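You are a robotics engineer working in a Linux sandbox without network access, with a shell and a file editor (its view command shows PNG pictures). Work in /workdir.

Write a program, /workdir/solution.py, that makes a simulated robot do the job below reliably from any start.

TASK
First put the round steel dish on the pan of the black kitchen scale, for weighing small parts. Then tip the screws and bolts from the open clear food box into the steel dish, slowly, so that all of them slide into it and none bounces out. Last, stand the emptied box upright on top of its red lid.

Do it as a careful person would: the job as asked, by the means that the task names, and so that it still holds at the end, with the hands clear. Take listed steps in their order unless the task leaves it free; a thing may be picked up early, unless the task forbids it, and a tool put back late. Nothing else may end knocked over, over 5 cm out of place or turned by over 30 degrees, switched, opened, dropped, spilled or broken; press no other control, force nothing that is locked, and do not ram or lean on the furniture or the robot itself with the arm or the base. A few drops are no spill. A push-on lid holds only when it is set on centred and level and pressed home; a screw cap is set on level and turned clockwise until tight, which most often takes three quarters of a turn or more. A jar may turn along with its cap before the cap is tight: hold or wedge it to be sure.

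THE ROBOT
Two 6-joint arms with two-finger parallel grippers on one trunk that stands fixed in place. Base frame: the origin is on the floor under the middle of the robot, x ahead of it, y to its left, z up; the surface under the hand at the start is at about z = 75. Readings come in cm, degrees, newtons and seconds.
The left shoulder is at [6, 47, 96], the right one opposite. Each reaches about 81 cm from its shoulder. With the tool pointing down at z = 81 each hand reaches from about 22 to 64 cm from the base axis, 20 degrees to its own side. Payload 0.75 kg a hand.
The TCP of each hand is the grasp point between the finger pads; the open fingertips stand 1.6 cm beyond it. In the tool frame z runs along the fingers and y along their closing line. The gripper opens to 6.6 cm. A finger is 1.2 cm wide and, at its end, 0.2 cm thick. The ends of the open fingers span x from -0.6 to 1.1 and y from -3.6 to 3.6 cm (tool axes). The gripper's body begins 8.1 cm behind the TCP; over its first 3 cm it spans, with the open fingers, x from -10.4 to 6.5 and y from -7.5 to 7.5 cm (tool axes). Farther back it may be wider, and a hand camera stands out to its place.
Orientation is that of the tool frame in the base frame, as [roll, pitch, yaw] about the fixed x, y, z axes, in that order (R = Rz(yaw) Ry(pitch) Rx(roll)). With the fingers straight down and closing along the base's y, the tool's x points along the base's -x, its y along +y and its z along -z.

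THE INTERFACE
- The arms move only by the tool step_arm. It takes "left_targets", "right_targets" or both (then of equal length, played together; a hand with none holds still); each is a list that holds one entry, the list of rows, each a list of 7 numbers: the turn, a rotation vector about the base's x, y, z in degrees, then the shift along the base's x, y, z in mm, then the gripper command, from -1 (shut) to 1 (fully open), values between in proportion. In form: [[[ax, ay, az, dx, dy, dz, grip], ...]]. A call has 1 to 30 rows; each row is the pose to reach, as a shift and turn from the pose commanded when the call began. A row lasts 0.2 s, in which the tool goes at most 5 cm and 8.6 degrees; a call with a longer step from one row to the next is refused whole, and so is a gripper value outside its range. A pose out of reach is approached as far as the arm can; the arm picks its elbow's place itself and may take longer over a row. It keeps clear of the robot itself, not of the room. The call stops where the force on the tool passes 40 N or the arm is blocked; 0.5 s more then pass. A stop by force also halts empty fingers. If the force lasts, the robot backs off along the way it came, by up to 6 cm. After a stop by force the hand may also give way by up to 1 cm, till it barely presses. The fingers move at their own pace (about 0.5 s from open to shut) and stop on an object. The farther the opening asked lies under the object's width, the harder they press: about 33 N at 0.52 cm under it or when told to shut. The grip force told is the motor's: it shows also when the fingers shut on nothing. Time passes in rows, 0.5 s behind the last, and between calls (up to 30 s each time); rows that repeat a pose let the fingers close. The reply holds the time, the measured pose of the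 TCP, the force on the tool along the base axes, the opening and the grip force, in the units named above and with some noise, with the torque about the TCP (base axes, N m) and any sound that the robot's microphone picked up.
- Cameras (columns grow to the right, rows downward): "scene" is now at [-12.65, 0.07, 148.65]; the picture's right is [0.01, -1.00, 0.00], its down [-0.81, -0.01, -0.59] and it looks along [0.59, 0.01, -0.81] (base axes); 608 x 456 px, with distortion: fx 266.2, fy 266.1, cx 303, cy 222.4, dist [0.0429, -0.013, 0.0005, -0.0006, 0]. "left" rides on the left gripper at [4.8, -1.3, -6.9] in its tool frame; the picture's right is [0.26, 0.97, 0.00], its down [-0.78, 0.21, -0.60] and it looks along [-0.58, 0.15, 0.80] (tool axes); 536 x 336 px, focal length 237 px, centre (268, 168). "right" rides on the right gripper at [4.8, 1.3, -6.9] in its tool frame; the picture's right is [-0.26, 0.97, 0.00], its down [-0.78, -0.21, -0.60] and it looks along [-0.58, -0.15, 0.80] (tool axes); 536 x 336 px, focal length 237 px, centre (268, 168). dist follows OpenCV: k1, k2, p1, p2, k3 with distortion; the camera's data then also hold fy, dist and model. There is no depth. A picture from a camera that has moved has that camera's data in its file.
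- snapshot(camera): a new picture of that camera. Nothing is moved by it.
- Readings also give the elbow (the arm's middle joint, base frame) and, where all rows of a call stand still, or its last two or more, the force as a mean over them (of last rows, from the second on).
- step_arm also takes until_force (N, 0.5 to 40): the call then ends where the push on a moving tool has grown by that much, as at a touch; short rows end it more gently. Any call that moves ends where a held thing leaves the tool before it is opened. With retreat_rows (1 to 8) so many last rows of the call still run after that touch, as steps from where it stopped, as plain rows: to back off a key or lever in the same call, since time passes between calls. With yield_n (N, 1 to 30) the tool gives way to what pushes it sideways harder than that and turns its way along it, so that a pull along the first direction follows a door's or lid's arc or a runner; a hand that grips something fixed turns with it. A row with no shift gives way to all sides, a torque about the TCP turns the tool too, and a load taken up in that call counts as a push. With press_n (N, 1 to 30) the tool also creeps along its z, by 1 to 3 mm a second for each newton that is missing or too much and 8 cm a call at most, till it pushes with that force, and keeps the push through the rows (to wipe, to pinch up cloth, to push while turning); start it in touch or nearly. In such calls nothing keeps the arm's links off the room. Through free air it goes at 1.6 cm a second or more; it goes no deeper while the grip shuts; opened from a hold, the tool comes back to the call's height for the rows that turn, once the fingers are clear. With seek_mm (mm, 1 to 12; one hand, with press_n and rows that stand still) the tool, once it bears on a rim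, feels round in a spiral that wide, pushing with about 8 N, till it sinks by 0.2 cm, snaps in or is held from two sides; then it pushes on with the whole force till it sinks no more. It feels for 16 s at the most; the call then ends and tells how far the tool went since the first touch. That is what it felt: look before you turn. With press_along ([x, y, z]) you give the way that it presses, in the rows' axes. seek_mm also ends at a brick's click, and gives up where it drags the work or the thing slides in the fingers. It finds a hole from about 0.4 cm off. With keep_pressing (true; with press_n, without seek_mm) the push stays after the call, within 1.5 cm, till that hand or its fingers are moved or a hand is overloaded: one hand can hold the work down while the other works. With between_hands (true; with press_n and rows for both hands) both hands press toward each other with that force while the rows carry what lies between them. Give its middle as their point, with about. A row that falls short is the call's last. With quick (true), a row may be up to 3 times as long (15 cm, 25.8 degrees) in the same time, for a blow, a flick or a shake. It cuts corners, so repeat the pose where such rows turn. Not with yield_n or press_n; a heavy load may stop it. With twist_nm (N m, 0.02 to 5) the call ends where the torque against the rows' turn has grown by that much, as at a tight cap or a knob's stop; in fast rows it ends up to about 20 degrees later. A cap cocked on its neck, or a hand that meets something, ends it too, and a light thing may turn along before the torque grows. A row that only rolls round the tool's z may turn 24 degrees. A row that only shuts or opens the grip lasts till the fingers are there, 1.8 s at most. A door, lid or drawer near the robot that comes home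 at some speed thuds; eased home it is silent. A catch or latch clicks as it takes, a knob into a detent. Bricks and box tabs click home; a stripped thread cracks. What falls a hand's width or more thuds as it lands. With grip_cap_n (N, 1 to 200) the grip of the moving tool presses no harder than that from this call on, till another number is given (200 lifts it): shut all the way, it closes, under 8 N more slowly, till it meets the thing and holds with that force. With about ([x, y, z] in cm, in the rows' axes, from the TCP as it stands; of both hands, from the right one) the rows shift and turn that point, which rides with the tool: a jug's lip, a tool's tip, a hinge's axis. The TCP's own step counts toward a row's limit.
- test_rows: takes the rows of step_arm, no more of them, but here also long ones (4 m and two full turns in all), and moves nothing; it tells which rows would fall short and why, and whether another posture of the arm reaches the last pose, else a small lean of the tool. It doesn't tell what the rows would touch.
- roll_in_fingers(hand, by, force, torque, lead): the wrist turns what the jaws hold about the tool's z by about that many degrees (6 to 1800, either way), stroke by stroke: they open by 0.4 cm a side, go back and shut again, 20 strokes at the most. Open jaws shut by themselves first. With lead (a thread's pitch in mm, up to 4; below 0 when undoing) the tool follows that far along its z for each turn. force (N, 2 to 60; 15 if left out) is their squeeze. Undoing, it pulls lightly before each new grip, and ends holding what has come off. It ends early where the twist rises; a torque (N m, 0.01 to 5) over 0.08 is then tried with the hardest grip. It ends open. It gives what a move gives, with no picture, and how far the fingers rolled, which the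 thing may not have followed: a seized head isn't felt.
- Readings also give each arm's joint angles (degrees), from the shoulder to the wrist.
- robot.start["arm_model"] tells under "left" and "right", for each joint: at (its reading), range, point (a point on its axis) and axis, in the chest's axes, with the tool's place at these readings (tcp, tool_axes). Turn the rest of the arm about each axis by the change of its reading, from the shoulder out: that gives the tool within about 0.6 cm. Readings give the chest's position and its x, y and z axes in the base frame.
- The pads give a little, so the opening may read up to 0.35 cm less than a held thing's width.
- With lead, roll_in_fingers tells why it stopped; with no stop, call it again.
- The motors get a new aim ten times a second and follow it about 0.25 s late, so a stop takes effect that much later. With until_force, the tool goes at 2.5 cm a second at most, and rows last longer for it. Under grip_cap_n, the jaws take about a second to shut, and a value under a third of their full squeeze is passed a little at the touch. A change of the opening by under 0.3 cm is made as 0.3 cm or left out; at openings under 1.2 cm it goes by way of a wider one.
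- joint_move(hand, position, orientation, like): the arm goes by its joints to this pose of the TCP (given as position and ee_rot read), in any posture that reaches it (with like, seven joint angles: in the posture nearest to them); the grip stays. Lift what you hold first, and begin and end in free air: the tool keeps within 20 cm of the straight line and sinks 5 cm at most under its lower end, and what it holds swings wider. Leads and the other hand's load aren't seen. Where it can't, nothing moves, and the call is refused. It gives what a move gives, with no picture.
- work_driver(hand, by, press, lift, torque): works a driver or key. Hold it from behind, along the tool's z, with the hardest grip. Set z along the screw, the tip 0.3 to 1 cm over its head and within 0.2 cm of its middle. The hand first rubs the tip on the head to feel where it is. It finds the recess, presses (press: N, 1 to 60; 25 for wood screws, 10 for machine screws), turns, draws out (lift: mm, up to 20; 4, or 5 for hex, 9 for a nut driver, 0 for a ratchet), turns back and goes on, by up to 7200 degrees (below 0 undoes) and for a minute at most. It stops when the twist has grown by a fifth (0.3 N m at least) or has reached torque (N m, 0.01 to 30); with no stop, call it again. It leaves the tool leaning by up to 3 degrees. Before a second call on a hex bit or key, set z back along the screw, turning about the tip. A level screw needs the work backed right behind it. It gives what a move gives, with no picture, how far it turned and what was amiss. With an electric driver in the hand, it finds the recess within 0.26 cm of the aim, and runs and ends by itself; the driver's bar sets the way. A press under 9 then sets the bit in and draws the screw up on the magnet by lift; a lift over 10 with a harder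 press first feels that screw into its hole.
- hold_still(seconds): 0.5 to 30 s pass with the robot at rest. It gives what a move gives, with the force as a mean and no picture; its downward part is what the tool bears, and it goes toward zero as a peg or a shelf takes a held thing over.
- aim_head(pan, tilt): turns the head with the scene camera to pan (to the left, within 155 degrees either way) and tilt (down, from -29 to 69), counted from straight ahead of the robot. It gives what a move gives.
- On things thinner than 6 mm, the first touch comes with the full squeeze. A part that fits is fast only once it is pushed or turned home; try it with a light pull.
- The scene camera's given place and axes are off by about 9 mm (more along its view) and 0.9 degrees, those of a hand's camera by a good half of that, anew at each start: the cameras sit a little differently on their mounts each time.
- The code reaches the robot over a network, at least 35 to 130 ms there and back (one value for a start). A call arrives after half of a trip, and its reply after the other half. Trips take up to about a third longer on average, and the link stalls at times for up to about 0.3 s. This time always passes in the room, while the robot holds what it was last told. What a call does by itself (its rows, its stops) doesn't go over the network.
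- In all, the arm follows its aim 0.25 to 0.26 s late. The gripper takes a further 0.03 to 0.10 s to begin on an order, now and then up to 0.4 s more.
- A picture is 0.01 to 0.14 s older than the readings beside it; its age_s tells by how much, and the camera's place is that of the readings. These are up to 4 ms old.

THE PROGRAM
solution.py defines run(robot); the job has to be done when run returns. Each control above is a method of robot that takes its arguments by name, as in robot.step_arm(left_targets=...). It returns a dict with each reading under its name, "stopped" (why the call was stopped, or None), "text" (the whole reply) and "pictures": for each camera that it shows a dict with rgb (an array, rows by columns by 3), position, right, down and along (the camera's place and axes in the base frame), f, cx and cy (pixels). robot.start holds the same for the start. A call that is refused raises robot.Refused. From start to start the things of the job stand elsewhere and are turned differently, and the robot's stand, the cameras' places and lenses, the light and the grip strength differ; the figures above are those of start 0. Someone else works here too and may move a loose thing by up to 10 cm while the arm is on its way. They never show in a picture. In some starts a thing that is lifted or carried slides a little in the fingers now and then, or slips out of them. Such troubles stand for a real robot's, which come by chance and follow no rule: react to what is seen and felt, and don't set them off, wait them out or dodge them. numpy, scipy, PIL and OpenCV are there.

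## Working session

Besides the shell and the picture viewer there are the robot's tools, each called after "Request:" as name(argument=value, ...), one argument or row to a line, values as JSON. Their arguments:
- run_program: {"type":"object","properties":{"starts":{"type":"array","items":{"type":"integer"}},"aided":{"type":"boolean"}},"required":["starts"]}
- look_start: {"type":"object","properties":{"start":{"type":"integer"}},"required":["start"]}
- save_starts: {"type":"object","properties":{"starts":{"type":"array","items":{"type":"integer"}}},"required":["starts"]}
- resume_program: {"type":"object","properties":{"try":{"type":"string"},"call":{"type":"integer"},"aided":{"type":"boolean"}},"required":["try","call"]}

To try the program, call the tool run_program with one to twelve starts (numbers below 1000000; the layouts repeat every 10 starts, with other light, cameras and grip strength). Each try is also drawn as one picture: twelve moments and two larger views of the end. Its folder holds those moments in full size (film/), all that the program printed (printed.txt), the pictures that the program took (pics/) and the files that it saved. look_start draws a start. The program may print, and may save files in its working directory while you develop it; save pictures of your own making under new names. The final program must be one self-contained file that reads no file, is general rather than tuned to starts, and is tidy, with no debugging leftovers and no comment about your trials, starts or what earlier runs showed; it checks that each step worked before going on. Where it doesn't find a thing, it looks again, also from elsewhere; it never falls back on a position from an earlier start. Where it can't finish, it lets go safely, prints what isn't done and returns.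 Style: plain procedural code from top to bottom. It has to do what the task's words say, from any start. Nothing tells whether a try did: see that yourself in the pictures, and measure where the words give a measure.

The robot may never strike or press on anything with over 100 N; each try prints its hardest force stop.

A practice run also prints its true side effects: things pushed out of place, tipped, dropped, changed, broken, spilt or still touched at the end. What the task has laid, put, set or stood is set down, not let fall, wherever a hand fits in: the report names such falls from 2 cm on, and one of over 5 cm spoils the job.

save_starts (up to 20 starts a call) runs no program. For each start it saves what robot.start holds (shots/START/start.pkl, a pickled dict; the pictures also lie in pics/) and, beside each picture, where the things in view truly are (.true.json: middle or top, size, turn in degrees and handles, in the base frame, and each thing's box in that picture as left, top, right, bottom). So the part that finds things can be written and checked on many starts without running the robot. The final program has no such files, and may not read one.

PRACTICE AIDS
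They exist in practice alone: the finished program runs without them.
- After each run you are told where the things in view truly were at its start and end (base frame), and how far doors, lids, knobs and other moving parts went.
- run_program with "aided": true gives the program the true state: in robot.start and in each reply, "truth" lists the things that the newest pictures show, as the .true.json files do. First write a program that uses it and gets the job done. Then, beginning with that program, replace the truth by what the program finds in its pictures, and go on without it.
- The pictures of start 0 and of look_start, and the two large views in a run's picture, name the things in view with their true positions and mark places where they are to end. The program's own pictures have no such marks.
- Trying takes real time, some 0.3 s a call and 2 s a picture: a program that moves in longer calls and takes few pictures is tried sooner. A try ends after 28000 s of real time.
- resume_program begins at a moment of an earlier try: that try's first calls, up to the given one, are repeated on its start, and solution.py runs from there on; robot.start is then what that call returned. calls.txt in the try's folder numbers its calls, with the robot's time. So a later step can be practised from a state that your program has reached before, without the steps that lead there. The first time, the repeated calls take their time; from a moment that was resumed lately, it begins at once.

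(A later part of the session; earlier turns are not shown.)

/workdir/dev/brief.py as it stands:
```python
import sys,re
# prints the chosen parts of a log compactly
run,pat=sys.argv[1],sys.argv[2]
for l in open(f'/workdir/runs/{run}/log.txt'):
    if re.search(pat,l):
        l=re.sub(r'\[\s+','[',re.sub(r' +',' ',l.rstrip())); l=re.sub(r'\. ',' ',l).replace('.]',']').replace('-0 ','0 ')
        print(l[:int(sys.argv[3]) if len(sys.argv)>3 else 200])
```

```bash
cd /workdir; cat runs/016_start54/printed.txt; python3 dev/brief.py 016_start54 '.' 230 | awk '/set_on_seat/{f=1} f' | head -60
```

```text
scenario box_to_lid(7)
FAULT drop box [51.2 20.5 79.8]
Setback: the held thing left the tool (injected)
Setback: the fingers missed the wall of the box
Setback: the fingers missed the wall of the box
Setback: the fingers missed the wall of the box
Setback: the fingers missed the wall of the box
Setback: the fingers missed the wall of the box
Not done: the box is not on its lid
 c61 r set_on_seat [1.9 10 0.2 -0.4 0.6 0 ] n7 -> [40.1 -17.8 82.9] F[-13 -8 -1] o0.36 dish [40.5 -10.7 81.5] h0 t1 ERR [0.7 0.2 -0.1] true t2 low 79.2
 c62 r set_on_seat [1.8 10.1 0.4 -0.4 0.9 0.6] n7 -> [42 -7.7 82.7] F[-14 -13 -2] o0.36 dish [42.3 -0.6 81.3] h0 t0 ERR [0.7 0.2 0 ] true t2 low 78.8
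 c63 r set_on_seat [0 0 0.6 0 0.1 0.1] n2 -> [42.1 -7.7 83.2] F[6 4 -8] o0.36 dish [42.5 -0.6 81.6] h0 t1 ERR [0.7 0.2 -0.1] true t3 low 79.1
#11 call 65 t106.2 LOOK scene set_on_seat
 observe ['dish'] d48 | dish [43 -0.6 80.9] h-2 t3 ERR [1.2 0.2 -0.8] true t3 low 79.2
 locate True s43 s43 | scale [40.6 -0.6 75.9] h1 t0 ERR [0.6 0.4 0 ] true t0 low 75.0
 c66 r set_on_seat [-0.4 0.1 -0.4 2.8 1.5 0 ] n2 -> [42 -7.8 82.6] F[3 2 3] o0.36 dish [42.5 -0.6 80.6] h0 t0 ERR [0.9 0.3 -0.8] true t5 low 78.6
 c67 r set_on_seat [0 0 -0.4 0 0 0 ] n3 -> [42 -7.7 82.2] F[2 3 3] o0.36 dish [42.5 -0.6 80.2] h0 t0 ERR [0.9 0.2 -0.8] true t5 low 78.2
 c68 r set_on_seat [0 0 -4 0 0 0] n25 -> [42 -7.8 80.3] F[-8 -5 -2] o0.34 dish [42.4 -0.7 78.4] h0 t0 ERR [0.8 0.2 -0.9] true t6 low 76.4 stopped in row 15 (right hand): the force on the tool changed by as much as was asked; the c
 c69 r set_on_seat [0 0 0 0 0 0] n4 -> [42 -8 80.3] F[-5 -2 -1] o2.33
 c70 r set_on_seat [0.5 -3.3 7.3 0 0 0 ] n5 -> [42.5 -11.3 87.1] F[13 11 -5] o2.33
 c71 r set_on_seat [0 0 0 0 0 0] n4 -> [42.4 -11.4 87.1] F[9 7 -4] o6.53
 c72 l survey [0.8 -0.2 -0.5 0.2 -1.1 0.3] n2 -> [25.3 39.8 104.6] F[-3 2 2] o6.59
 c73 r survey [0 0 6.8 0 0 0 ] n4 -> [42.7 -11.2 94 ] F[0 1 -9] o6.53
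 c74 r survey [-5.9 -9.6 3.7 -8 -1.4 0.2] n6 -> [36.9 -20.7 98.5] F[11 9 0] o6.53
 c75 r survey [-5.9 -9.7 3.3 -8.3 -1 0.1] n6 -> [31 -30.2 102.2] F[11 6 2] o6.53
 c76 r survey [-6 -9.8 2.8 -8.2 -0.6 -0.1] n6 -> [25.1 -40.3 105.3] F[9 4 4] o6.53
#12 call 78 t127.7 LOOK scene survey
 locate True s57 s57 s57 s33 s18 | scale [40.6 -0.6 75.9] h1 t0
 locate True l66 l67 l67 l67 l67 | lid [57.3 20.4 76.4] h-89 t3 ERR [0.3 0.5 0.1] true t3 low 75.0
 locate True d53 d52 d53 d21 d18 | dish [41.6 -0.7 78.9] h0 t0 ERR [0.2 0.1 0 ] true t0 low 76.8
 locate True b35 b37 b37 b37 b15 | box [38.2 18.2 78.1] h1 t0 ERR [0.2 0.2 0.1] true t0 low 75.0
 c79 l pick_up [0.6 -12 -7.7 4.9 -13 -0.7] n7 -> [26.1 27.6 97.1] F[-5 8 -2] o6.59
 c80 l pick_up [0.5 -11.8 -7.9 5 -11.5 0.3] n7 -> [26.6 15.3 89.3] F[-3 13 0] o6.59
 c81 l pick_up [-0.1 0.5 0 0.8 0.7 0.8] n2 -> [26.7 15.8 89.2] F[0 0 0] o6.59
#13 call 83 t139.7 LOOK left pick_up/close_in
 locate True b30 b27 | box [38.3 18.2 78.1] h1 t0 ERR [0.3 0.2 0.1] true t0 low 75.0
 c84 l pick_up [6.6 -2.5 -4 -0.2 0.2 -0.3] n5 -> [33.3 13.3 84.9] F[-6 10 3] o6.59
#14 call 86 t143.6 LOOK left pick_up/close_in
 locate True b33 b34 | box [38.4 18.2 78.1] h1 t0 ERR [0.4 0.2 0.1] true t0 low 75.0
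 c87 l pick_up [2.5 1 -5 -0.1 -0.2 0.3] n7 -> [35.7 14.6 79.7] F[-7 11 6] o6.59
 c88 l pick_up [0.2 -0.4 0.1 -0.6 -0.7 0.1] n2 -> [35.9 14 79.9] F[-7 11 6] o6.59
 c89 l pick_up [0 0 0 0 0 0] n4 -> [36 13.9 80 ] F[-6 11 6] o0.32
 c90 l pick_up [0 0 4.3 0.3 0 0 ] n6 -> [35.8 13.9 84 ] F[0 2 -10] o0.32 box [38.2 17.9 82 ] h1 t0 ERR [0.3 0.3 0.1] true t1 low 78.8
 c91 l pick_up [0.2 -0.1 0.3 -0.2 -0.5 -0.5] n2 -> [36.1 14 84.2] F[6 -15 -7] o0.32 box [38.5 18 82.3] h1 t0 ERR [0.3 0.3 0 ] true t0 low 79.2
 c92 r pour [5.2 6 -3.6 4.4 -3 27.8] n7 -> [30.1 -34.2 101.2] F[-8 -6 -4] o6.53
 screws [[38.5, 19.1, 79.9], [35.4, 19.1, 79.9], [41.2, 17.6, 80.0], [32.8, 16.6, 80.0]]
 c93 r pour [5.2 5.8 -3.5 4.7 -3 27.8] n7 -> [35.4 -28.4 97.6] F[-10 -7 -2] o6.53
 screws [[38.5, 19.1, 80.0], [35.4, 19.1, 80.0], [41.2, 17.6, 80.0], [32.8, 16.6, 80.0]]
 c94 r pour [5.2 5.9 -3.4 5.2 -3 27.8] n7 -> [40.5 -22.7 93.8] F[-12 -8 -1] o6.53
 screws [[38.5, 19.1, 80.0], [35.4, 19.1, 80.0], [41.2, 17.6, 80.0], [32.8, 16.6, 80.0]]
 c95 r pour [5.2 6 -3 5.6 -3.3 27.6] n7 -> [45.5 -16.7 90.3] F[-15 -9 -2] o6.53
 screws [[38.5, 19.1, 80.0], [35.4, 19.1, 80.0], [41.2, 17.6, 80.1], [32.8, 16.7, 80.1]]
 c96 r pour [0.3 0 0.5 0.8 -0.3 0.1] n2 -> [45.9 -16.6 90.8] F[-3 -2 -8] o6.53
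 screws [[38.5, 19.1, 80.0], [35.4, 19.1, 80.0], [41.2, 17.6, 80.1], [32.8, 16.7, 80.1]]
#15 call 98 t162.1 LOOK right pour
 observe ['box'] b36 | box [38.5 18 82.6] h1 t1 ERR [0.3 0.3 0.2] true t0 low 79.3
 c99 l pour [0 0 3 1.4 0.1 0 ] n5 -> [36 13.8 87.1] F[0 1 -11] o0.32 box [38.4 17.9 85.4] h1 t0 ERR [0.2 0.4 0.3] true t1 low 82.0
 screws [[38.4, 19.0, 82.8], [35.3, 19.0, 82.8], [41.1, 17.5, 82.8], [32.7, 16.6, 82.8]]
 c100 l pour [-2.4 -2.3 1 -2 1.5 7.1] n4 -> [34.3 11.4 88.5] F[-7 16 0] o0.32 box [36.1 15.7 86.6] h8 t2 ERR [0.3 0.4 0.2] true t2 low 83.1
 screws [[35.9, 16.5, 84.0], [32.8, 16.2, 84.1], [38.7, 15.5, 84.0], [30.5, 13.5, 84.2]]
 c101 l pour [-2.4 -2.3 1 -2 1.5 7.1] n4 -> [32.4 9.2 89.6] F[-7 17 -2] o0.32 box [33.7 13.6 87.6] h15 t5 ERR [0.3 0.3 0.2] true t4 low 83.8
 screws [[32.8, 15.6, 84.9], [29.8, 14.8, 85.1], [35.3, 15.8, 84.9], [27.8, 12.5, 85.3]]
 c102 l pour [0.2 -4.2 0.9 -8.5 5.9 -0.4] n7 -> [33.4 5.8 91 ] F[-10 16 -2] o0.32 box [34.4 9.8 88.2] h14 t15 ERR [0.3 0.3 0.2] true t14 low 82.8
 screws [[33.3, 11.6, 85.3], [30.2, 10.9, 85.9], [35.6, 11.7, 85.0], [28.0, 9.4, 86.6]]
 c103 l pour [0.2 -3 0.9 -6.6 3.5 0 ] n4 -> [34 3.7 92.1] F[-10 15 -2] o0.32 box [34.7 7.3 88.8] h13 t22 ERR [0.2 0.3 0.2] true t22 low 82.5
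 screws [[33.5, 8.9, 85.6], [30.5, 8.2, 86.5], [35.9, 9.0, 85.1], [28.7, 7.4, 87.2]]
 c104 l pour [0.2 -3 0.9 -6.6 3.5 0 ] n4 -> [34.6 1.1 93 ] F[-12 17 -4] o0.32 box [35.1 4.3 89.3] h11 t30 ERR [0.3 0.3 0.2] true t29 low 82.1
 screws [[38.0, 6.0, 84.5], [35.6, 6.1, 85.1], [38.8, 5.2, 84.6], [29.6, 4.5, 87.7]]
 c105 l pour [0.4 -2.7 0.8 -6.5 3.8 0 ] n4 -> [35.4 -0.9 93.9] F[-14 19 -5] o0.32 box [35.7 1.9 89.8] h9 t37 ERR [0.4 0.4 0.1] true t37 low 81.9Traceback (most recent call last):
  File "/workdir/dev/brief.py", line 7, in <module>
    print(l[:int(sys.argv[3]) if len(sys.argv)>3 else 200])
    ~~~~~^^^^^^^^^^^^^^^^^^^^^^^^^^^^^^^^^^^^^^^^^^^^^^^^^^
BrokenPipeError: [Errno 32] Broken pipe
```

```bash
cd /workdir; cat runs/016_start55/printed.txt; python3 dev/brief.py 016_start55 '.' 230 | awk '/is_empty/{f=1} f' | head -45
```

```text
scenario box_to_lid(3)
FAULT drop box [52.2 25.3 79.8]
Setback: the held thing left the tool (injected)
Done.
 c143 l is_empty [1.1 2.3 -0.9 0.4 -2.9 -26 ] n7 -> [26.7 15.7 91 ] F[5 -16 -2] o0.29 box [29.9 18.9 89 ] h-13 t9 ERR [0.1 0.5 0.4] true t9 low 84.2
 c144 l is_empty [1.2 2.3 -1 0.3 -3.1 -25.9] n7 -> [26.5 19.6 90 ] F[8 -14 -2] o0.29 box [30.9 21 88.1] h-38 t7 ERR [0.2 0.5 0.4] true t8 low 83.7
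 c145 l is_empty [1.3 2.3 -1 0.2 -3.7 -25.9] n7 -> [27.2 23.8 88.7] F[9 -11 -4] o0.29 box [31.9 23.1 87.2] h-64 t4 ERR [0.2 0.6 0.4] true t5 low 83.2
 c146 l is_empty [1.4 2.5 -1.1 0.5 -4.3 -25.6] n7 -> [28.7 28.1 87 ] F[-3 0 3] o0.29 box [32.7 25.5 85.7] h-90 t1 ERR [0.3 0.5 0.4] true t1 low 82.1
 c147 l is_empty [0.5 0 -2.6 0 -1.2 0.3] n3 -> [29.1 28.2 84.4] F[4 0 6] o0.29 box [33.1 25.5 83.2] h-90 t0 ERR [0.2 0.5 0.4] true t1 low 79.6
 c148 r is_empty [-5.6 11 3.1 3.4 0.2 -16.8] n7 -> [35.1 -0.6 93.5] F[-9 -14 0] o6.6
 c149 r is_empty [-5.8 11.2 2.9 4.3 0.6 -16.9] n7 -> [29.2 10.6 96.1] F[-10 -23 -4] o6.6
#23 call 151 t252.6 LOOK right is_empty/look_at_held_box/look_at
 observe ['box'] b35 | box [33.1 25.4 82.6] h-90 t1 ERR [0.3 0.4 0.1] true t1 low 79.4
 screws seen False
 c152 l set_on_seat [3.2 0 0.1 -0.1 -0.1 0 ] n2 -> [32.2 28.2 84.3] F[-13 4 0] o0.29 box [36.2 25.4 82.7] h-90 t1 ERR [0.2 0.4 0.1] true t1 low 79.5
 c153 l set_on_seat [3.2 0 0.1 -0.1 -0.1 0 ] n2 -> [35.3 28.2 84.5] F[-12 3 1] o0.29 box [39.4 25.4 82.8] h-90 t1 ERR [0.3 0.4 0.1] true t1 low 79.6
 c154 l set_on_seat [3.2 0 0.1 -0.1 -0.1 0 ] n2 -> [38.5 28.2 84.4] F[-13 4 0] o0.29 box [42.6 25.3 82.8] h-90 t1 ERR [0.3 0.3 0.1] true t1 low 79.5
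 c155 l set_on_seat [3.2 -0.1 0.1 -0.2 -0.1 0 ] n2 -> [41.7 28.1 84.4] F[-13 3 1] o0.29 box [45.8 25.3 82.8] h-90 t0 ERR [0.2 0.4 0.1] true t1 low 79.6
 c156 l set_on_seat [3.2 -0.1 0.1 -0.2 -0.1 0 ] n2 -> [45 28.1 84.5] F[-14 4 0] o0.29 box [49.1 25.3 82.8] h-90 t0 ERR [0.3 0.4 0 ] true t1 low 79.6
 c157 l set_on_seat [3.2 -0.1 0.1 -0.2 -0.1 0 ] n2 -> [48.1 28.1 84.5] F[-16 3 0] o0.29 box [52.2 25.3 82.8] h-90 t0 ERR [0.3 0.4 0.1] true t0 low 79.6
 c158 l make_safe [0 0 3 0 0 0] n5 -> [48.4 28.1 87.3] F[-3 1 -11] o0.65 box [52.4 25.3 85.6] h-90 t1 ERR [-0.4 0.4 2.3] true t5 low 79.5
 c159 l make_safe [-4.8 -0.5 0.1 0.1 -0.1 22.7] n6 -> [42.9 25.7 87.6] F[15 -7 -5] o0.65 box [47.8 24.7 86 ] h-67 t1 ERR [-0.4 0.2 2.2] true t7 low 79.7
 c160 l make_safe [-4.9 -0.5 -0.1 -0.4 -0.1 22.7] n6 -> [38 23.3 87.8] F[11 -9 -7] o0.65 box [42.9 24.4 86.2] h-44 t2 ERR [-0.3 0 2.2] true t8 low 79.9
 c161 l make_safe [-4.9 -0.6 -0.2 -0.8 0 22.5] n6 -> [33.9 21.1 87.6] F[-6 12 -1] o0.65 box [38.1 23.9 86.1] h-22 t2 ERR [-0.1 -0.1 2.1] true t8 low 79.9
 c162 l make_safe [-5.1 -0.8 -0.3 -1.7 0.5 22.6] n6 -> [31.7 20.7 87.4] F[-4 31 0] o0.65 box [34.7 24.7 85.9] h-3 t2 ERR [0.2 -0.2 2.2] true t8 low 79.6 left hand out of reach, approached as far as the arm can: row 6 (row 6: the a
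 c163 l make_safe [-1.6 -1.6 0 -2.2 0 3.4] n3 -> [31.7 20.7 87.4] F[-3 30 -1] o0.65 box [34.7 24.7 85.9] h-3 t2 ERR [0.2 -0.2 2.2] true t8 low 79.6 left hand out of reach, approached as far as the arm can: row 1 (row 1: the arm wo
 c164 l make_safe [-1.6 -1.6 0 -2.2 0 3.5] n3 -> [31.7 20.7 87.3] F[-3 29 0] o0.65 box [34.7 24.7 85.9] h-3 t2 ERR [0.2 -0.2 2.2] true t8 low 79.6 left hand out of reach, approached as far as the arm can: row 1 (row 1: the arm wou
 c165 l make_safe [-1.6 -1.6 -6.2 -2.3 0.1 3.5] n11 -> [31.7 20.3 86.5] F[5 16 11] o0.65 box [34.6 24.4 84.9] h-1 t1 ERR [0.1 -0.1 2.1] true t7 low 78.8 left hand out of reach, approached as far as the arm can: row 3 (row 3: the a
 c166 l make_safe [-1.6 -1.3 -5.3 -1.3 0.4 2.1] n10 -> [31.6 20.2 86 ] F[8 15 13] o0.65 box [34.5 24.3 84.5] h-1 t1 ERR [0.2 -0.2 2.3] true t7 low 78.3 left hand out of reach, approached as far as the arm can: row 2 (row 2: the ar
 c167 l make_safe [0 0 -0.4 0 0 0 ] n3 -> [31.6 20.1 85.7] F[6 14 14] o0.65 box [34.5 24.2 84.1] h-1 t1 ERR [0.2 -0.2 2.2] true t6 low 78.0
 c168 l make_safe [0 0 -4 0 0 0] n25 -> [31.6 19.9 84.7] F[0 0 -1] o0.65 box [34.4 24 83 ] h0 t1 ERR [0.1 -0.1 2.2] true t6 low 77.0 stopped in row 11 (left hand): the force on the tool changed by as much as was asked (hand on the
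 c169 l make_safe [0 0 -0.4 0 0 0 ] n3 -> [31.5 20 84.1] F[2 -2 6] o0.65 box [34.4 24.1 82.5] h0 t1 ERR [0.2 -0.1 2.2] true t6 low 76.5
 c170 l make_safe [0 0 -4 0 0 0] n25 -> [31.6 19.8 81.9] F[0 -2 2] o0.65 box [34.4 23.9 80.3] h0 t1 ERR [0 -0.2 1.8] true t7 low 74.9 stopped in row 18 (left hand): the force on the tool changed by as much as was asked; the comman
 c171 l make_safe [0 0 0 0 0 0] n4 -> [31.5 19.9 81.9] F[1 -3 0] o2.35
 c172 l make_safe [-3.4 -1.2 7.1 0 0 0 ] n5 -> [28.6 20.7 86.9] F[11 11 -32] o2.35
 c173 l make_safe [0 0 0 0 0 0] n4 -> [28.6 20.7 87 ] F[10 12 -31] o6.6
 c174 l make_safe [0 0 0 0 0 0] n4 -> [28.6 20.6 87.1] F[10 12 -30] o6.6
 c175 l make_safe [0 0 6.9 0 0 0 ] n4 -> [28.6 20.7 87.8] F[3 -5 3] o6.6 stops so far: 1, the hardest at 40 N stopped in row 3 (left hand): the force on the tool passed its limit at 40 N (the readings are from after the stop) (han
 c176 r make_safe [0 0 0 0 0 0] n4 -> [28.8 9.9 96.5] F[-3 -8 -2] o6.6 stops so far: 1, the hardest at 40 N
 c177 r make_safe [-1 -12.5 2.1 -3.7 4.8 -20.4] n7 -> [28 -2.4 99.1] F[8 17 1] o6.6 stops so far: 1, the hardest at 40 N
 c178 r make_safe [-1 -12.5 2 -3.6 5 -20.4] n7 -> [26.7 -15.1 101.7] F[7 13 2] o6.6 stops so far: 1, the hardest at 40 N
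 c179 r make_safe [-0.8 -12.4 1.7 -3.3 5 -20.4] n7 -> [25.8 -27.4 103.8] F[8 9 2] o6.6 stops so far: 1, the hardest at 40 N
 c180 r make_safe [-0.8 -12.6 1.2 -3.4 5.3 -20.1] n7 -> [24.9 -39.8 105.1] F[10 5 4] o6.6 stops so far: 1, the hardest at 40 N
 c181 l survey [0 0 6.4 0 0 0 ] n4 -> [28.5 20.9 93.6] F[-1 2 -10] o6.6 stops so far: 1, the hardest at 40 N
 c182 l survey [-1.8 9.6 5.7 -8.3 11.3 0.9] n6 -> [26.8 30.2 99.7] F[7 -11 2] o6.6 stops so far: 1, the hardest at 40 N
 c183 l survey [-1.8 9.8 5.3 -8.1 11.5 0.4] n6 -> [24.8 40 105 ] F[0 0 -10] o6.6 stops so far: 1, the hardest at 40 N
#24 call 185 t310.2 LOOK scene survey
 locate True s55 s54 s54 s40 s54 | scale [35.4 4.2 75.9] h0 t0
 locate True l66 l66 l66 l66 l66 | lid [52.3 25.2 76.3] h-90 t3 ERR [0.3 0.3 0 ] true t3 low 75.0
```

```bash
cd /workdir; python3 dev/brief.py 016_start54 '.' 260 | grep -v screws | awk '/make_safe/{f=1} f' | head -50
```

```text
 c160 l make_safe [0 0 0 0 0 0] n4 -> [47.2 22.8 84.6] F[-8 2 3] o2.31
 c161 l make_safe [-1.4 3.3 7.1 0 0 0 ] n5 -> [45.8 26.2 91.7] F[15 -6 -3] o2.31
 c162 l make_safe [0 0 0 0 0 0] n4 -> [45.7 26.4 91.7] F[9 -5 -4] o6.59
 c163 l make_safe [0 0 0 0 0 0] n4 -> [45.7 26.4 91.7] F[8 -4 -3] o6.59
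 c164 l make_safe [0 0 2.3 0 0 0 ] n2 -> [46 26.4 93.9] F[0 0 -10] o6.59
 c165 l make_safe [-5.2 3.4 2.8 2.6 6.7 22.4] n6 -> [40.7 29.7 97.3] F[14 -4 -1] o6.59
 c166 l make_safe [-5.2 3.4 2.6 2 7 22.5] n6 -> [35.7 33.3 100.3] F[13 -5 0] o6.59
 c167 l make_safe [-5.3 3.4 2.4 1.4 7.5 22.4] n6 -> [30.4 36.7 102.8] F[11 -6 3] o6.59
 c168 l make_safe [-5.4 3.3 2.2 0.7 8.3 21.7] n6 -> [25 39.9 105.2] F[10 -4 4] o6.59
 c169 r make_safe [0 0 0 0 0 0] n4 -> [33.3 6.9 96.4] F[-2 -4 0] o6.53
 c170 r make_safe [-2.1 -11.7 2.1 -3.4 4.6 -18.1] n6 -> [31.6 -4.7 99.5] F[9 15 2] o6.53
 c171 r make_safe [-2.2 -11.8 1.8 -3.4 4.9 -18.3] n6 -> [29.5 -16.6 101.9] F[8 11 2] o6.53
 c172 r make_safe [-2.3 -11.7 1.5 -3.4 5.1 -18.2] n6 -> [27.2 -28.2 103.5] F[8 8 4] o6.53
 c173 r make_safe [-2.2 -11.8 1.5 -3.6 5.7 -18 ] n6 -> [25 -40.2 105.3] F[9 5 4] o6.53
 c174 r survey [0 0.2 -0.3 0 0.4 0 ] n2 -> [25.1 -40 104.6] F[1 -1 6] o6.53
#24 call 176 t282.1 LOOK scene survey
 locate True s57 s57 s57 s51 s19 | scale [40.8 -0.6 75.9] h0 t0
 locate True l49 l52 l52 l54 l17 | lid [57.5 20.4 76.4] h-90 t3 ERR [0.5 0.5 0.1] true t3 low 75.0
 locate True d52 d52 d50 d24 d21 | dish [41.8 -0.7 78.9] h0 t0 ERR [0.4 0.1 0 ] true t0 low 76.8
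 locate True b49 b42 b42 b42 b25 | box [47.8 20.4 80.6] h-82 t21 ERR [-0.8 -0.1 1.5] true t21 low 74.7
 c177 l pick_up [6.7 -2.8 -4.4 -3.1 -8.9 -27.8] n7 -> [31.7 37.3 100.2] F[-4 0 3] o6.59
 c178 l pick_up [6.6 -2.8 -4.1 -4 -9.7 -27.3] n7 -> [38.1 34.1 95.9] F[-12 3 -2] o6.59
 c179 l pick_up [6.8 -2.5 -4 -4 -10.5 -26.4] n7 -> [44.7 31.6 91.6] F[-12 2 1] o6.59
 c180 l pick_up [0.2 0.1 0.3 0.5 -1.8 1 ] n2 -> [45 31.6 92 ] F[17 -2 -3] o6.59
#25 call 182 t296.3 LOOK left pick_up/close_in
 locate True b40 b17 | box [48.9 20.8 79.3] h-81 t21 ERR [0.3 0.3 0.2] true t21 low 74.7
 c183 l pick_up [1.1 0.5 -1.3 0.1 -0.1 1 ] n2 -> [45.9 32.2 90.8] F[-13 3 1] o6.59
#26 call 185 t299.4 LOOK left pick_up/close_in
 locate True b40 b18 | box [48.9 20.8 79.3] h-81 t22 ERR [0.3 0.3 0.2] true t21 low 74.7
 c186 l pick_up [-4.9 -7.5 -6.8 2.7 -21 -0.1] n6 -> [41.9 24.9 85.2] F[1 0 2] o6.59 left hand out of reach, approached as far as the arm can: row 6 (row 6: the arm can't take that pose from this posture; short by 1.6 cm and 3.0 degree
 c187 l pick_up [-0.8 -0.1 -1.2 1.8 -1.6 1.8] n2 -> [41.7 24.9 85 ] F[1 0 2] o6.59 left hand out of reach, approached as far as the arm can: row 1 (row 1: joint 6 at its end (1 is at the shoulder); short by 0.5 cm and 1.0 degrees)
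#27 call 189 t304.4 LOOK left pick_up/close_in
 locate True b36 b22 | box [49 20.8 79.3] h-81 t21 ERR [0.4 0.3 0.2] true t21 low 74.7
 c190 l pick_up [2.6 -2.2 -5.6 1.7 -1.4 1 ] n8 -> [41.9 24.6 84.5] F[-8 8 5] o6.59 left hand out of reach, approached as far as the arm can: row 2 (row 2: joint 6 at its end (1 is at the shoulder); short by 1.0 cm and 1.0 degrees)
 c191 l pick_up [2.4 -1.9 -5.1 1.4 -1.8 0.9] n7 -> [42.4 24.4 83.9] F[-10 8 4] o6.59 left hand out of reach, approached as far as the arm can: row 2 (row 2: joint 6 at its end (1 is at the shoulder); short by 1.0 cm and 1.0 degrees)
 c192 l pick_up [1.9 -1.7 -4.5 0.9 -2 1.1] n7 -> [42.7 24 83.4] F[-8 8 7] o6.59 left hand out of reach, approached as far as the arm can: row 2 (row 2: joint 6 at its end (1 is at the shoulder); short by 0.9 cm and 1.0 degrees)
 c193 l pick_up [1.6 -1.4 -4 0.6 -2.2 1 ] n6 -> [43.1 23.9 82.9] F[-10 5 6] o6.59 left hand out of reach, approached as far as the arm can: row 2 (row 2: joint 6 at its end (1 is at the shoulder); short by 0.9 cm and 1.0 degrees)
 c194 l pick_up [0 0 0 0 0 0] n4 -> [43.1 23.9 82.9] F[-10 6 6] o0.0
 c195 l make_safe [0 0 0 0 0 0] n4 -> [43.1 23.9 82.9] F[0 0 0] o2.31
 c196 l make_safe [-3.9 2.9 6.3 0 0 0 ] n5 -> [39.3 27.6 89.3] F[10 -8 -7] o2.31
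 c197 l make_safe [0 0 0 0 0 0] n4 -> [39.3 27.7 89.3] F[2 1 1] o6.59
 c198 l make_safe [0 0 0 0 0 0] n4 -> [39.3 27.7 89.3] F[1 2 1] o6.59
 c199 l make_safe [0 0 4.7 0 0 0 ] n3 -> [39.4 27.8 94 ] F[0 0 -11] o6.59
 c200 l make_safe [-3.6 3.1 2.7 -1.7 9.8 21.2] n6 -> [36.1 30.9 97 ] F[2 0 -10] o6.59
 c201 l make_safe [-3.7 3 2.7 -2.5 10 20.9] n6 -> [32.4 34.2 99.9] F[2 -3 -10] o6.59
 c202 l make_safe [-3.7 2.9 2.6 -2.9 10.4 20.5] n6 -> [28.7 37.2 102.5] F[1 -1 -9] o6.59
 c203 l make_safe [-3.7 2.8 2.5 -4 11.4 20 ] n6 -> [25.1 40.2 105 ] F[2 -2 -9] o6.59
 c204 r make_safe [0 0 0 0 0 0] n4 -> [25.1 -40 104.3] F[-2 -2 -1] o6.53
 c205 r make_safe [-0.1 0 0.7 0.3 -1.1 0.5] n2 -> [25 -40.2 105.7] F[2 1 -9] o6.53
 c206 r survey [0 0.2 -0.7 -0.3 0.9 -0.1] n2 -> [25 -40.1 104.7] F[1 -1 7] o6.53
```

```bash
cd /workdir; cat runs/016_start51/printed.txt; python3 dev/brief.py 016_start51 '.' 260 | grep -v screws | awk '/make_safe/{f=1} f' | head -32
```

```text
scenario dish_at(11)
FAULT drop dish [ 38.5 -11.6  79.2]
Setback: the held thing left the tool (injected)
Setback: stopped in row 2 (right hand): the force on the tool passed its limit at 40 N (the readings are from after the stop); the commanded pose is now the measured one
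Setback: stopped in row 2 (right hand): the force on the tool passed its limit at 40 N (the readings are from after the stop); the commanded pose is now the measured one
Setback: stopped in row 7 (right hand): the force on the tool passed its limit at 40 N (the readings are from after the stop); the commanded pose is now the measured one
Setback: stopped in row 7 (right hand): the force on the tool passed its limit at 40 N (the readings are from after the stop); the commanded pose is now the measured one
Setback: stopped in row 2 (right hand): the force on the tool passed its limit at 40 N (the readings are from after the stop); the commanded pose is now the measured one
Not done: the dish is not on the pan; the box was not seen empty; the box is not on its lid
 c67 r make_safe [0 0 0 0 0 0] n4 -> [39.6 -18.7 82.9] F[-3 -2 -1] o2.3
 c68 r make_safe [0.2 -2.9 7.4 0 0 0 ] n5 -> [40 -21.3 90.7] F[-1 1 -9] o2.3
 c69 r make_safe [0 0 0 0 0 0] n4 -> [40.1 -21.4 90.8] F[4 4 -6] o6.6
 c70 l make_safe [0 0 0 0 0 0] n4 -> [24.6 39.6 105 ] F[1 -1 0] o6.6
 c71 l make_safe [0.4 0.4 0 3 2.8 0.9] n2 -> [25.3 39.7 104.6] F[-9 5 -9] o6.6
 c72 r make_safe [0 0 0 0 0 0] n4 -> [40.2 -21.4 90.9] F[4 3 -5] o6.6
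 c73 r make_safe [0 0 3.1 0 0 0 ] n3 -> [40.2 -21.5 93.6] F[0 2 -9] o6.6
 c74 r make_safe [-7.6 -9.3 5.7 -11 -0.6 0.3] n7 -> [32.6 -30.5 99.8] F[12 7 2] o6.6
 c75 r make_safe [-7.6 -9.5 5.2 -11.3 -0.3 0 ] n7 -> [25 -39.9 105.3] F[9 5 4] o6.6
 c76 l survey [-0.4 0.3 0.3 -0.4 -1.2 0.2] n2 -> [24.9 40 105.3] F[9 -5 8] o6.6
#11 call 78 t132.7 LOOK scene survey
 locate True s41 s41 s41 s28 s19 | scale [40.6 -0.9 75.9] h0 t0
 locate True l68 l68 l68 l68 l68 | lid [57.5 20.1 76.4] h-90 t4 ERR [0.5 0.2 0.1] true t3 low 75.0
 locate True d43 d27 d24 d20 d18 | dish [39.1 -12.4 77.5] h0 t14 ERR [0.4 -0.3 -0.7] true t17 low 73.4
 locate True b34 b34 b34 b17 b33 | box [38.4 18.1 78 ] h1 t0 ERR [0.4 0.1 0 ] true t0 low 75.0
 c79 r pick_up [5 9.9 -6.9 11.4 0.1 -0.2] n7 -> [29.7 -30.5 97.8] F[-9 -6 -4] o6.6
 c80 r pick_up [5 10.1 -6.4 12 -0.9 0 ] n7 -> [34.9 -20.3 91.4] F[-10 -8 1] o6.6
#12 call 82 t144.0 LOOK right pick_up/close_in
 locate True d39 d33 | dish [38.9 -12.3 78.1] h0 t15 ERR [0.2 -0.2 -0.1] true t17 low 73.4
 c83 r pick_up [3.8 -2.7 -8.7 14.9 -0.4 0.2] n5 -> [38.6 -23.4 82.4] F[-1 1 5] o6.6
 c84 r pick_up [0.2 0.4 0.2 0.7 0.1 0.2] n2 -> [38.8 -22.8 82.6] F[-10 -5 4] o6.6
#13 call 86 t148.8 LOOK right pick_up/close_in
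 locate True d45 d34 | dish [38.8 -12.3 78.2] h0 t15 ERR [0.1 -0.2 0 ] true t17 low 73.4
 c87 r pick_up [0 3.5 -4.6 -0.1 -0.8 0 ] n7 -> [38.9 -19.6 78.4] F[-17 -19 21] o6.58
 c88 r pick_up [-0.1 0.3 -0.5 0.1 0.3 0.3] n2 -> [39 -19.5 78.4] F[0 0 3] o6.56 stops so far: 1, the hardest at 40 N stopped in row 2 (right hand): the force on the tool passed its limit at 40 N (the readings are from after the stop); the commanded pose is now
 c89 l make_safe [0 0 0 0 0 0] n4 -> [24.8 40.2 105.2] F[0 2 -2] o6.6 stops so far: 1, the hardest at 40 N
 c90 l make_safe [0.2 -0.2 -0.2 0.3 1.2 0.2] n2 -> [25.2 39.9 104.7] F[-8 4 -8] o6.6 stops so far: 1, the hardest at 40 N
 c91 r make_safe [0 0 0 0 0 0] n4 -> [39 -19.5 78.4] F[0 -1 2] o6.6 stops so far: 1, the hardest at 40 N
 c92 r make_safe [0 0 7.8 0 0 0 ] n5 -> [39.1 -19.4 85.9] F[0 2 -9] o6.6 stops so far: 1, the hardest at 40 N
 c93 r make_safe [-0.1 -0.1 8.1 -0.1 -0.3 -0.3] n5 -> [39.2 -19.5 94.1] F[0 2 -9] o6.6 stops so far: 1, the hardest at 40 N
 c94 r make_safe [-7.1 -10.2 5.5 -19.2 0.8 0.5] n7 -> [32.1 -29.6 100 ] F[10 5 0] o6.6 stops so far: 1, the hardest at 40 N
 c95 r make_safe [-7.1 -10.4 5 -19.9 1.1 -0.4] n7 -> [25 -40 105.2] F[9 4 2] o6.6 stops so far: 1, the hardest at 40 N
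```

```bash
cd /workdir; cat runs/016_start58/printed.txt; python3 dev/brief.py 016_start58 'LOOK|locate|observe' 330 | head -64
```

```text
scenario blind
FAULT blind ('survey', 'scale')
FAULT blind ('survey', 'lid')
FAULT blind ('survey', 'dish')
FAULT blind ('survey', 'box')
FAULT blind ('close_in', 'dish')
FAULT blind ('close_in', 'box')
Setback: the dish is not where it was
Setback: the dish is not where it was
Setback: the dish is not where it was
Setback: the dish is not where it was
Setback: the dish is not where it was
Setback: the dish is not where it was
Not done: the box was not seen empty; the box is not on its lid
#0 call 7 t12.0 LOOK scene survey
#1 call 10 t15.9 LOOK right survey/seek/look_at
#2 call 14 t23.6 LOOK right survey/seek/look_at
 locate True s52 s25 s47 | scale [37 4.8 75.9] h2 t0 ERR [2 0.8 0 ] true t0 low 75.0
#3 call 21 t37.3 LOOK left survey/seek/look_at
#4 call 25 t44.4 LOOK left survey/seek/look_at
 locate True l64 l55 l38 | lid [50.6 22.9 76.3] h-93 t3 ERR [-1.4 -2 0 ] true t3 low 75.0
#5 call 31 t54.6 LOOK right survey/seek/look_at
#6 call 34 t58.0 LOOK right survey/seek/look_at
 locate True d50 d29 d24 | dish [29.6 -30.9 77.1] h0 t0 ERR [0.6 -0.6 0 ] true t0 low 75.0
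#7 call 38 t64.3 LOOK left survey/seek/look_at
#8 call 41 t69.7 LOOK left survey/seek/look_at
 locate True b25 b29 b31 | box [32.4 21.7 78 ] h-2 t0 ERR [-0.6 -1.3 0 ] true t0 low 75.0
#9 call 48 t83.2 LOOK left calibrate/look_at
 observe ['scale', 'lid', 'box'] s35 l48 d0 b25 | scale [37.5 3.1 75.9] h-1 t0 ERR [2.5 -0.9 0 ] true t0 low 75.0 | lid [51.5 23.6 76.4] h-91 t3 ERR [-0.5 -1.3 0.1] true t3 low 75.0 | dish [29.9 -31.3 77.1] h0 t0 ERR [0.9 -1 0 ] true t0 low 75.0 | box [32.7 22.1 78 ] h0 t0 ERR [-0.3 -0.9 0 ] true t0 low 75.0
#10 call 53 t91.8 LOOK left calibrate/look_at
 observe ['scale', 'lid', 'dish', 'box'] s31 l54 d37 b23 | scale [38 4 75.9] h1 t0 ERR [3 0 -0] true t0 low 75.0 | lid [52.3 24.9 76.3] h-90 t3 ERR [0.3 0 0 ] true t3 low 75.0 | dish [29.9 -30.5 77.1] h0 t0 ERR [0.9 -0.2 0 ] true t0 low 75.0 | box [33.4 22.8 78.1] h1 t0 ERR [0.4 -0.2 0.1] true t0 low 75.0
#11 call 59 t101.6 LOOK left calibrate/look_at
 observe ['scale', 'lid', 'box'] s38 l56 d0 b22 | scale [38.1 4.1 75.9] h1 t0 ERR [3.1 0.1 0 ] true t0 low 75.0 | lid [52.4 25 76.3] h-90 t3 ERR [0.4 0.1 0 ] true t3 low 75.0 | dish [30 -30.3 77.1] h0 t0 ERR [1 0 0] true t0 low 75.0 | box [33.4 23 78.1] h0 t0 ERR [0.4 0 0.1] true t0 low 75.0
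#12 call 64 t109.6 LOOK left calibrate/look_at
 observe ['lid', 'box'] s21 l65 d0 b31 | scale [38 4.2 75.9] h1 t0 ERR [3 0.2 0 ] true t0 low 75.0 | lid [52.4 25 76.3] h-90 t3 ERR [0.4 0.1 0 ] true t3 low 75.0 | dish [30 -30.3 77.1] h0 t0 ERR [1 0 0] true t0 low 75.0 | box [33.4 23 78.1] h1 t0 ERR [0.4 0 0.1] true t0 low 75.0
#13 call 72 t123.0 LOOK right calibrate/look_at
 observe ['scale', 'lid', 'box'] s36 l61 d0 b34 | scale [37.7 3.9 75.9] h0 t0 ERR [2.7 -0.1 0 ] true t0 low 75.0 | lid [52.3 24.6 76.3] h-90 t3 ERR [0.3 -0.3 0 ] true t3 low 75.0 | dish [29.4 -30.5 77.1] h0 t0 ERR [0.4 -0.2 0 ] true t0 low 75.0 | box [33.3 22.7 78.1] h0 t0 ERR [0.3 -0.3 0.1] true t0 low 75.0
#14 call 77 t131.7 LOOK right calibrate/look_at
 observe ['scale', 'dish', 'box'] s27 l0 d44 b32 | scale [37.6 3.8 75.9] h0 t0 ERR [2.6 -0.2 0 ] true t0 low 75.0 | lid [52.3 24.5 76.3] h-90 t3 ERR [0.3 -0.4 0 ] true t3 low 75.0 | dish [29.5 -30.6 77.1] h0 t0 ERR [0.5 -0.3 0 ] true t0 low 75.0 | box [33.3 22.6 78.1] h0 t0 ERR [0.3 -0.4 0.1] true t0 low 75.0
#15 call 81 t137.4 LOOK right calibrate/look_at
 observe ['scale', 'dish', 'box'] s34 l0 d38 b18 | scale [37.4 3.9 75.9] h0 t0 ERR [2.4 -0.1 0 ] true t0 low 75.0 | lid [52.3 24.6 76.3] h-90 t3 ERR [0.3 -0.3 0 ] true t3 low 75.0 | dish [29.3 -30.6 77.1] h0 t0 ERR [0.3 -0.3 0 ] true t0 low 75.0 | box [33.2 22.8 78.1] h0 t0 ERR [0.2 -0.2 0.1] true t0 low 75.0
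#16 call 88 t148.5 LOOK right pick_up/close_in
#17 call 93 t155.3 LOOK right pick_up/close_in/seek/look_at
#18 call 96 t158.9 LOOK right pick_up/close_in/seek/look_at
 locate True d49 d49 d49 d24 d24 | dish [29.3 -30.6 77.1] h0 t0 ERR [0.3 -0.3 0 ] true t0 low 75.0
#19 call 101 t166.5 LOOK right pick_up/close_in
 locate True d43 d44 | dish [29.4 -30.4 77.1] h0 t0 ERR [0.4 -0.1 0 ] true t0 low 75.0
#20 call 105 t171.2 LOOK right pick_up/close_in
 locate True d49 d45 | dish [29.4 -30.3 77.1] h0 t0 ERR [0.4 0 0 ] true t0 low 75.0
#21 call 111 t180.1 LOOK scene
 observe ['dish'] d42 | dish [29 -30 81.7] h0 t4 ERR [-0.2 -0.4 -0.2] true t3 low 79.3
#22 call 118 t191.0 LOOK scene set_on_seat
 observe ['dish'] d48 | dish [39.7 4.2 81.3] h-1 t3 ERR [1.2 -0.5 -0.5] true t0 low 79.7
 locate True s45 s45 | scale [37.4 4.1 75.9] h0 t0 ERR [2.4 0.1 0 ] true t0 low 75.0
#23 call 121 t194.5 LOOK scene set_on_seat
 observe ['dish'] d45 | dish [39.9 4.1 81.5] h-10 t3 ERR [2.8 -0.2 -1.3] true t3 low 80.3
 locate True s44 s44 | scale [37.4 4.1 75.9] h0 t0 ERR [2.4 0.1 0 ] true t0 low 75.0
#24 call 124 t197.9 LOOK scene set_on_seat
 observe ['dish'] d43 | dish [39.3 4.4 81.7] h-12 t3 ERR [3 0 -1.9] true t5 low 80.7
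 locate True s42 s42 | scale [37.4 4.1 75.9] h0 t0 ERR [2.4 0.1 0 ] true t0 low 75.0
#25 call 138 t223.2 LOOK scene survey
 locate True s52 s59 s58 s49 s58 | scale [37.4 4.1 75.9] h0 t0
 locate True l18 l66 l65 l66 l66 | lid [54.2 24.9 76.5] h-90 t4 ERR [2.2 0 0.2] true t3 low 75.0
 locate True d49 d49 d49 d17 d20 | dish [37.6 4 78.9] h0 t0 ERR [1.9 -0.1 0 ] true t0 low 76.8
 locate True b27 b32 b31 b32 b12 | box [33.3 22.9 78.1] h0 t0 ERR [0.3 -0.1 0.1] true t0 low 75.0
#26 call 143 t235.1 LOOK left pick_up/close_in
#27 call 149 t243.7 LOOK left pick_up/close_in/seek/look_at
#28 call 152 t249.2 LOOK left pick_up/close_in/seek/look_at
 locate True b30 b31 b31 b27 b20 | box [33.3 22.9 78.1] h0 t0 ERR [0.3 -0.1 0.1] true t0 low 75.0
#29 call 158 t261.1 LOOK left pick_up/close_in
 locate True b27 b28 | box [33.3 22.9 78.1] h0 t0 ERR [0.3 -0.1 0.1] true t0 low 75.0
#30 call 161 t264.9 LOOK left pick_up/close_in
 locate True b31 b31 | box [33.4 22.9 78.1] h0 t0 ERR [0.4 -0.1 0.1] true t0 low 75.0
#31 call 170 t281.0 LOOK right pour
 observe ['box'] b40 | box [33 22.7 83 ] h1 t2 ERR [-0.2 -0.1 0.4] true t1 low 79.5
#32 call 178 t296.7 LOOK right pour
 observe [] d11 | dish [37.7 4 78.9] h0 t0 ERR [2 -0.1 0 ] true t0 low 76.8
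#33 call 201 t337.9 LOOK scene survey
```

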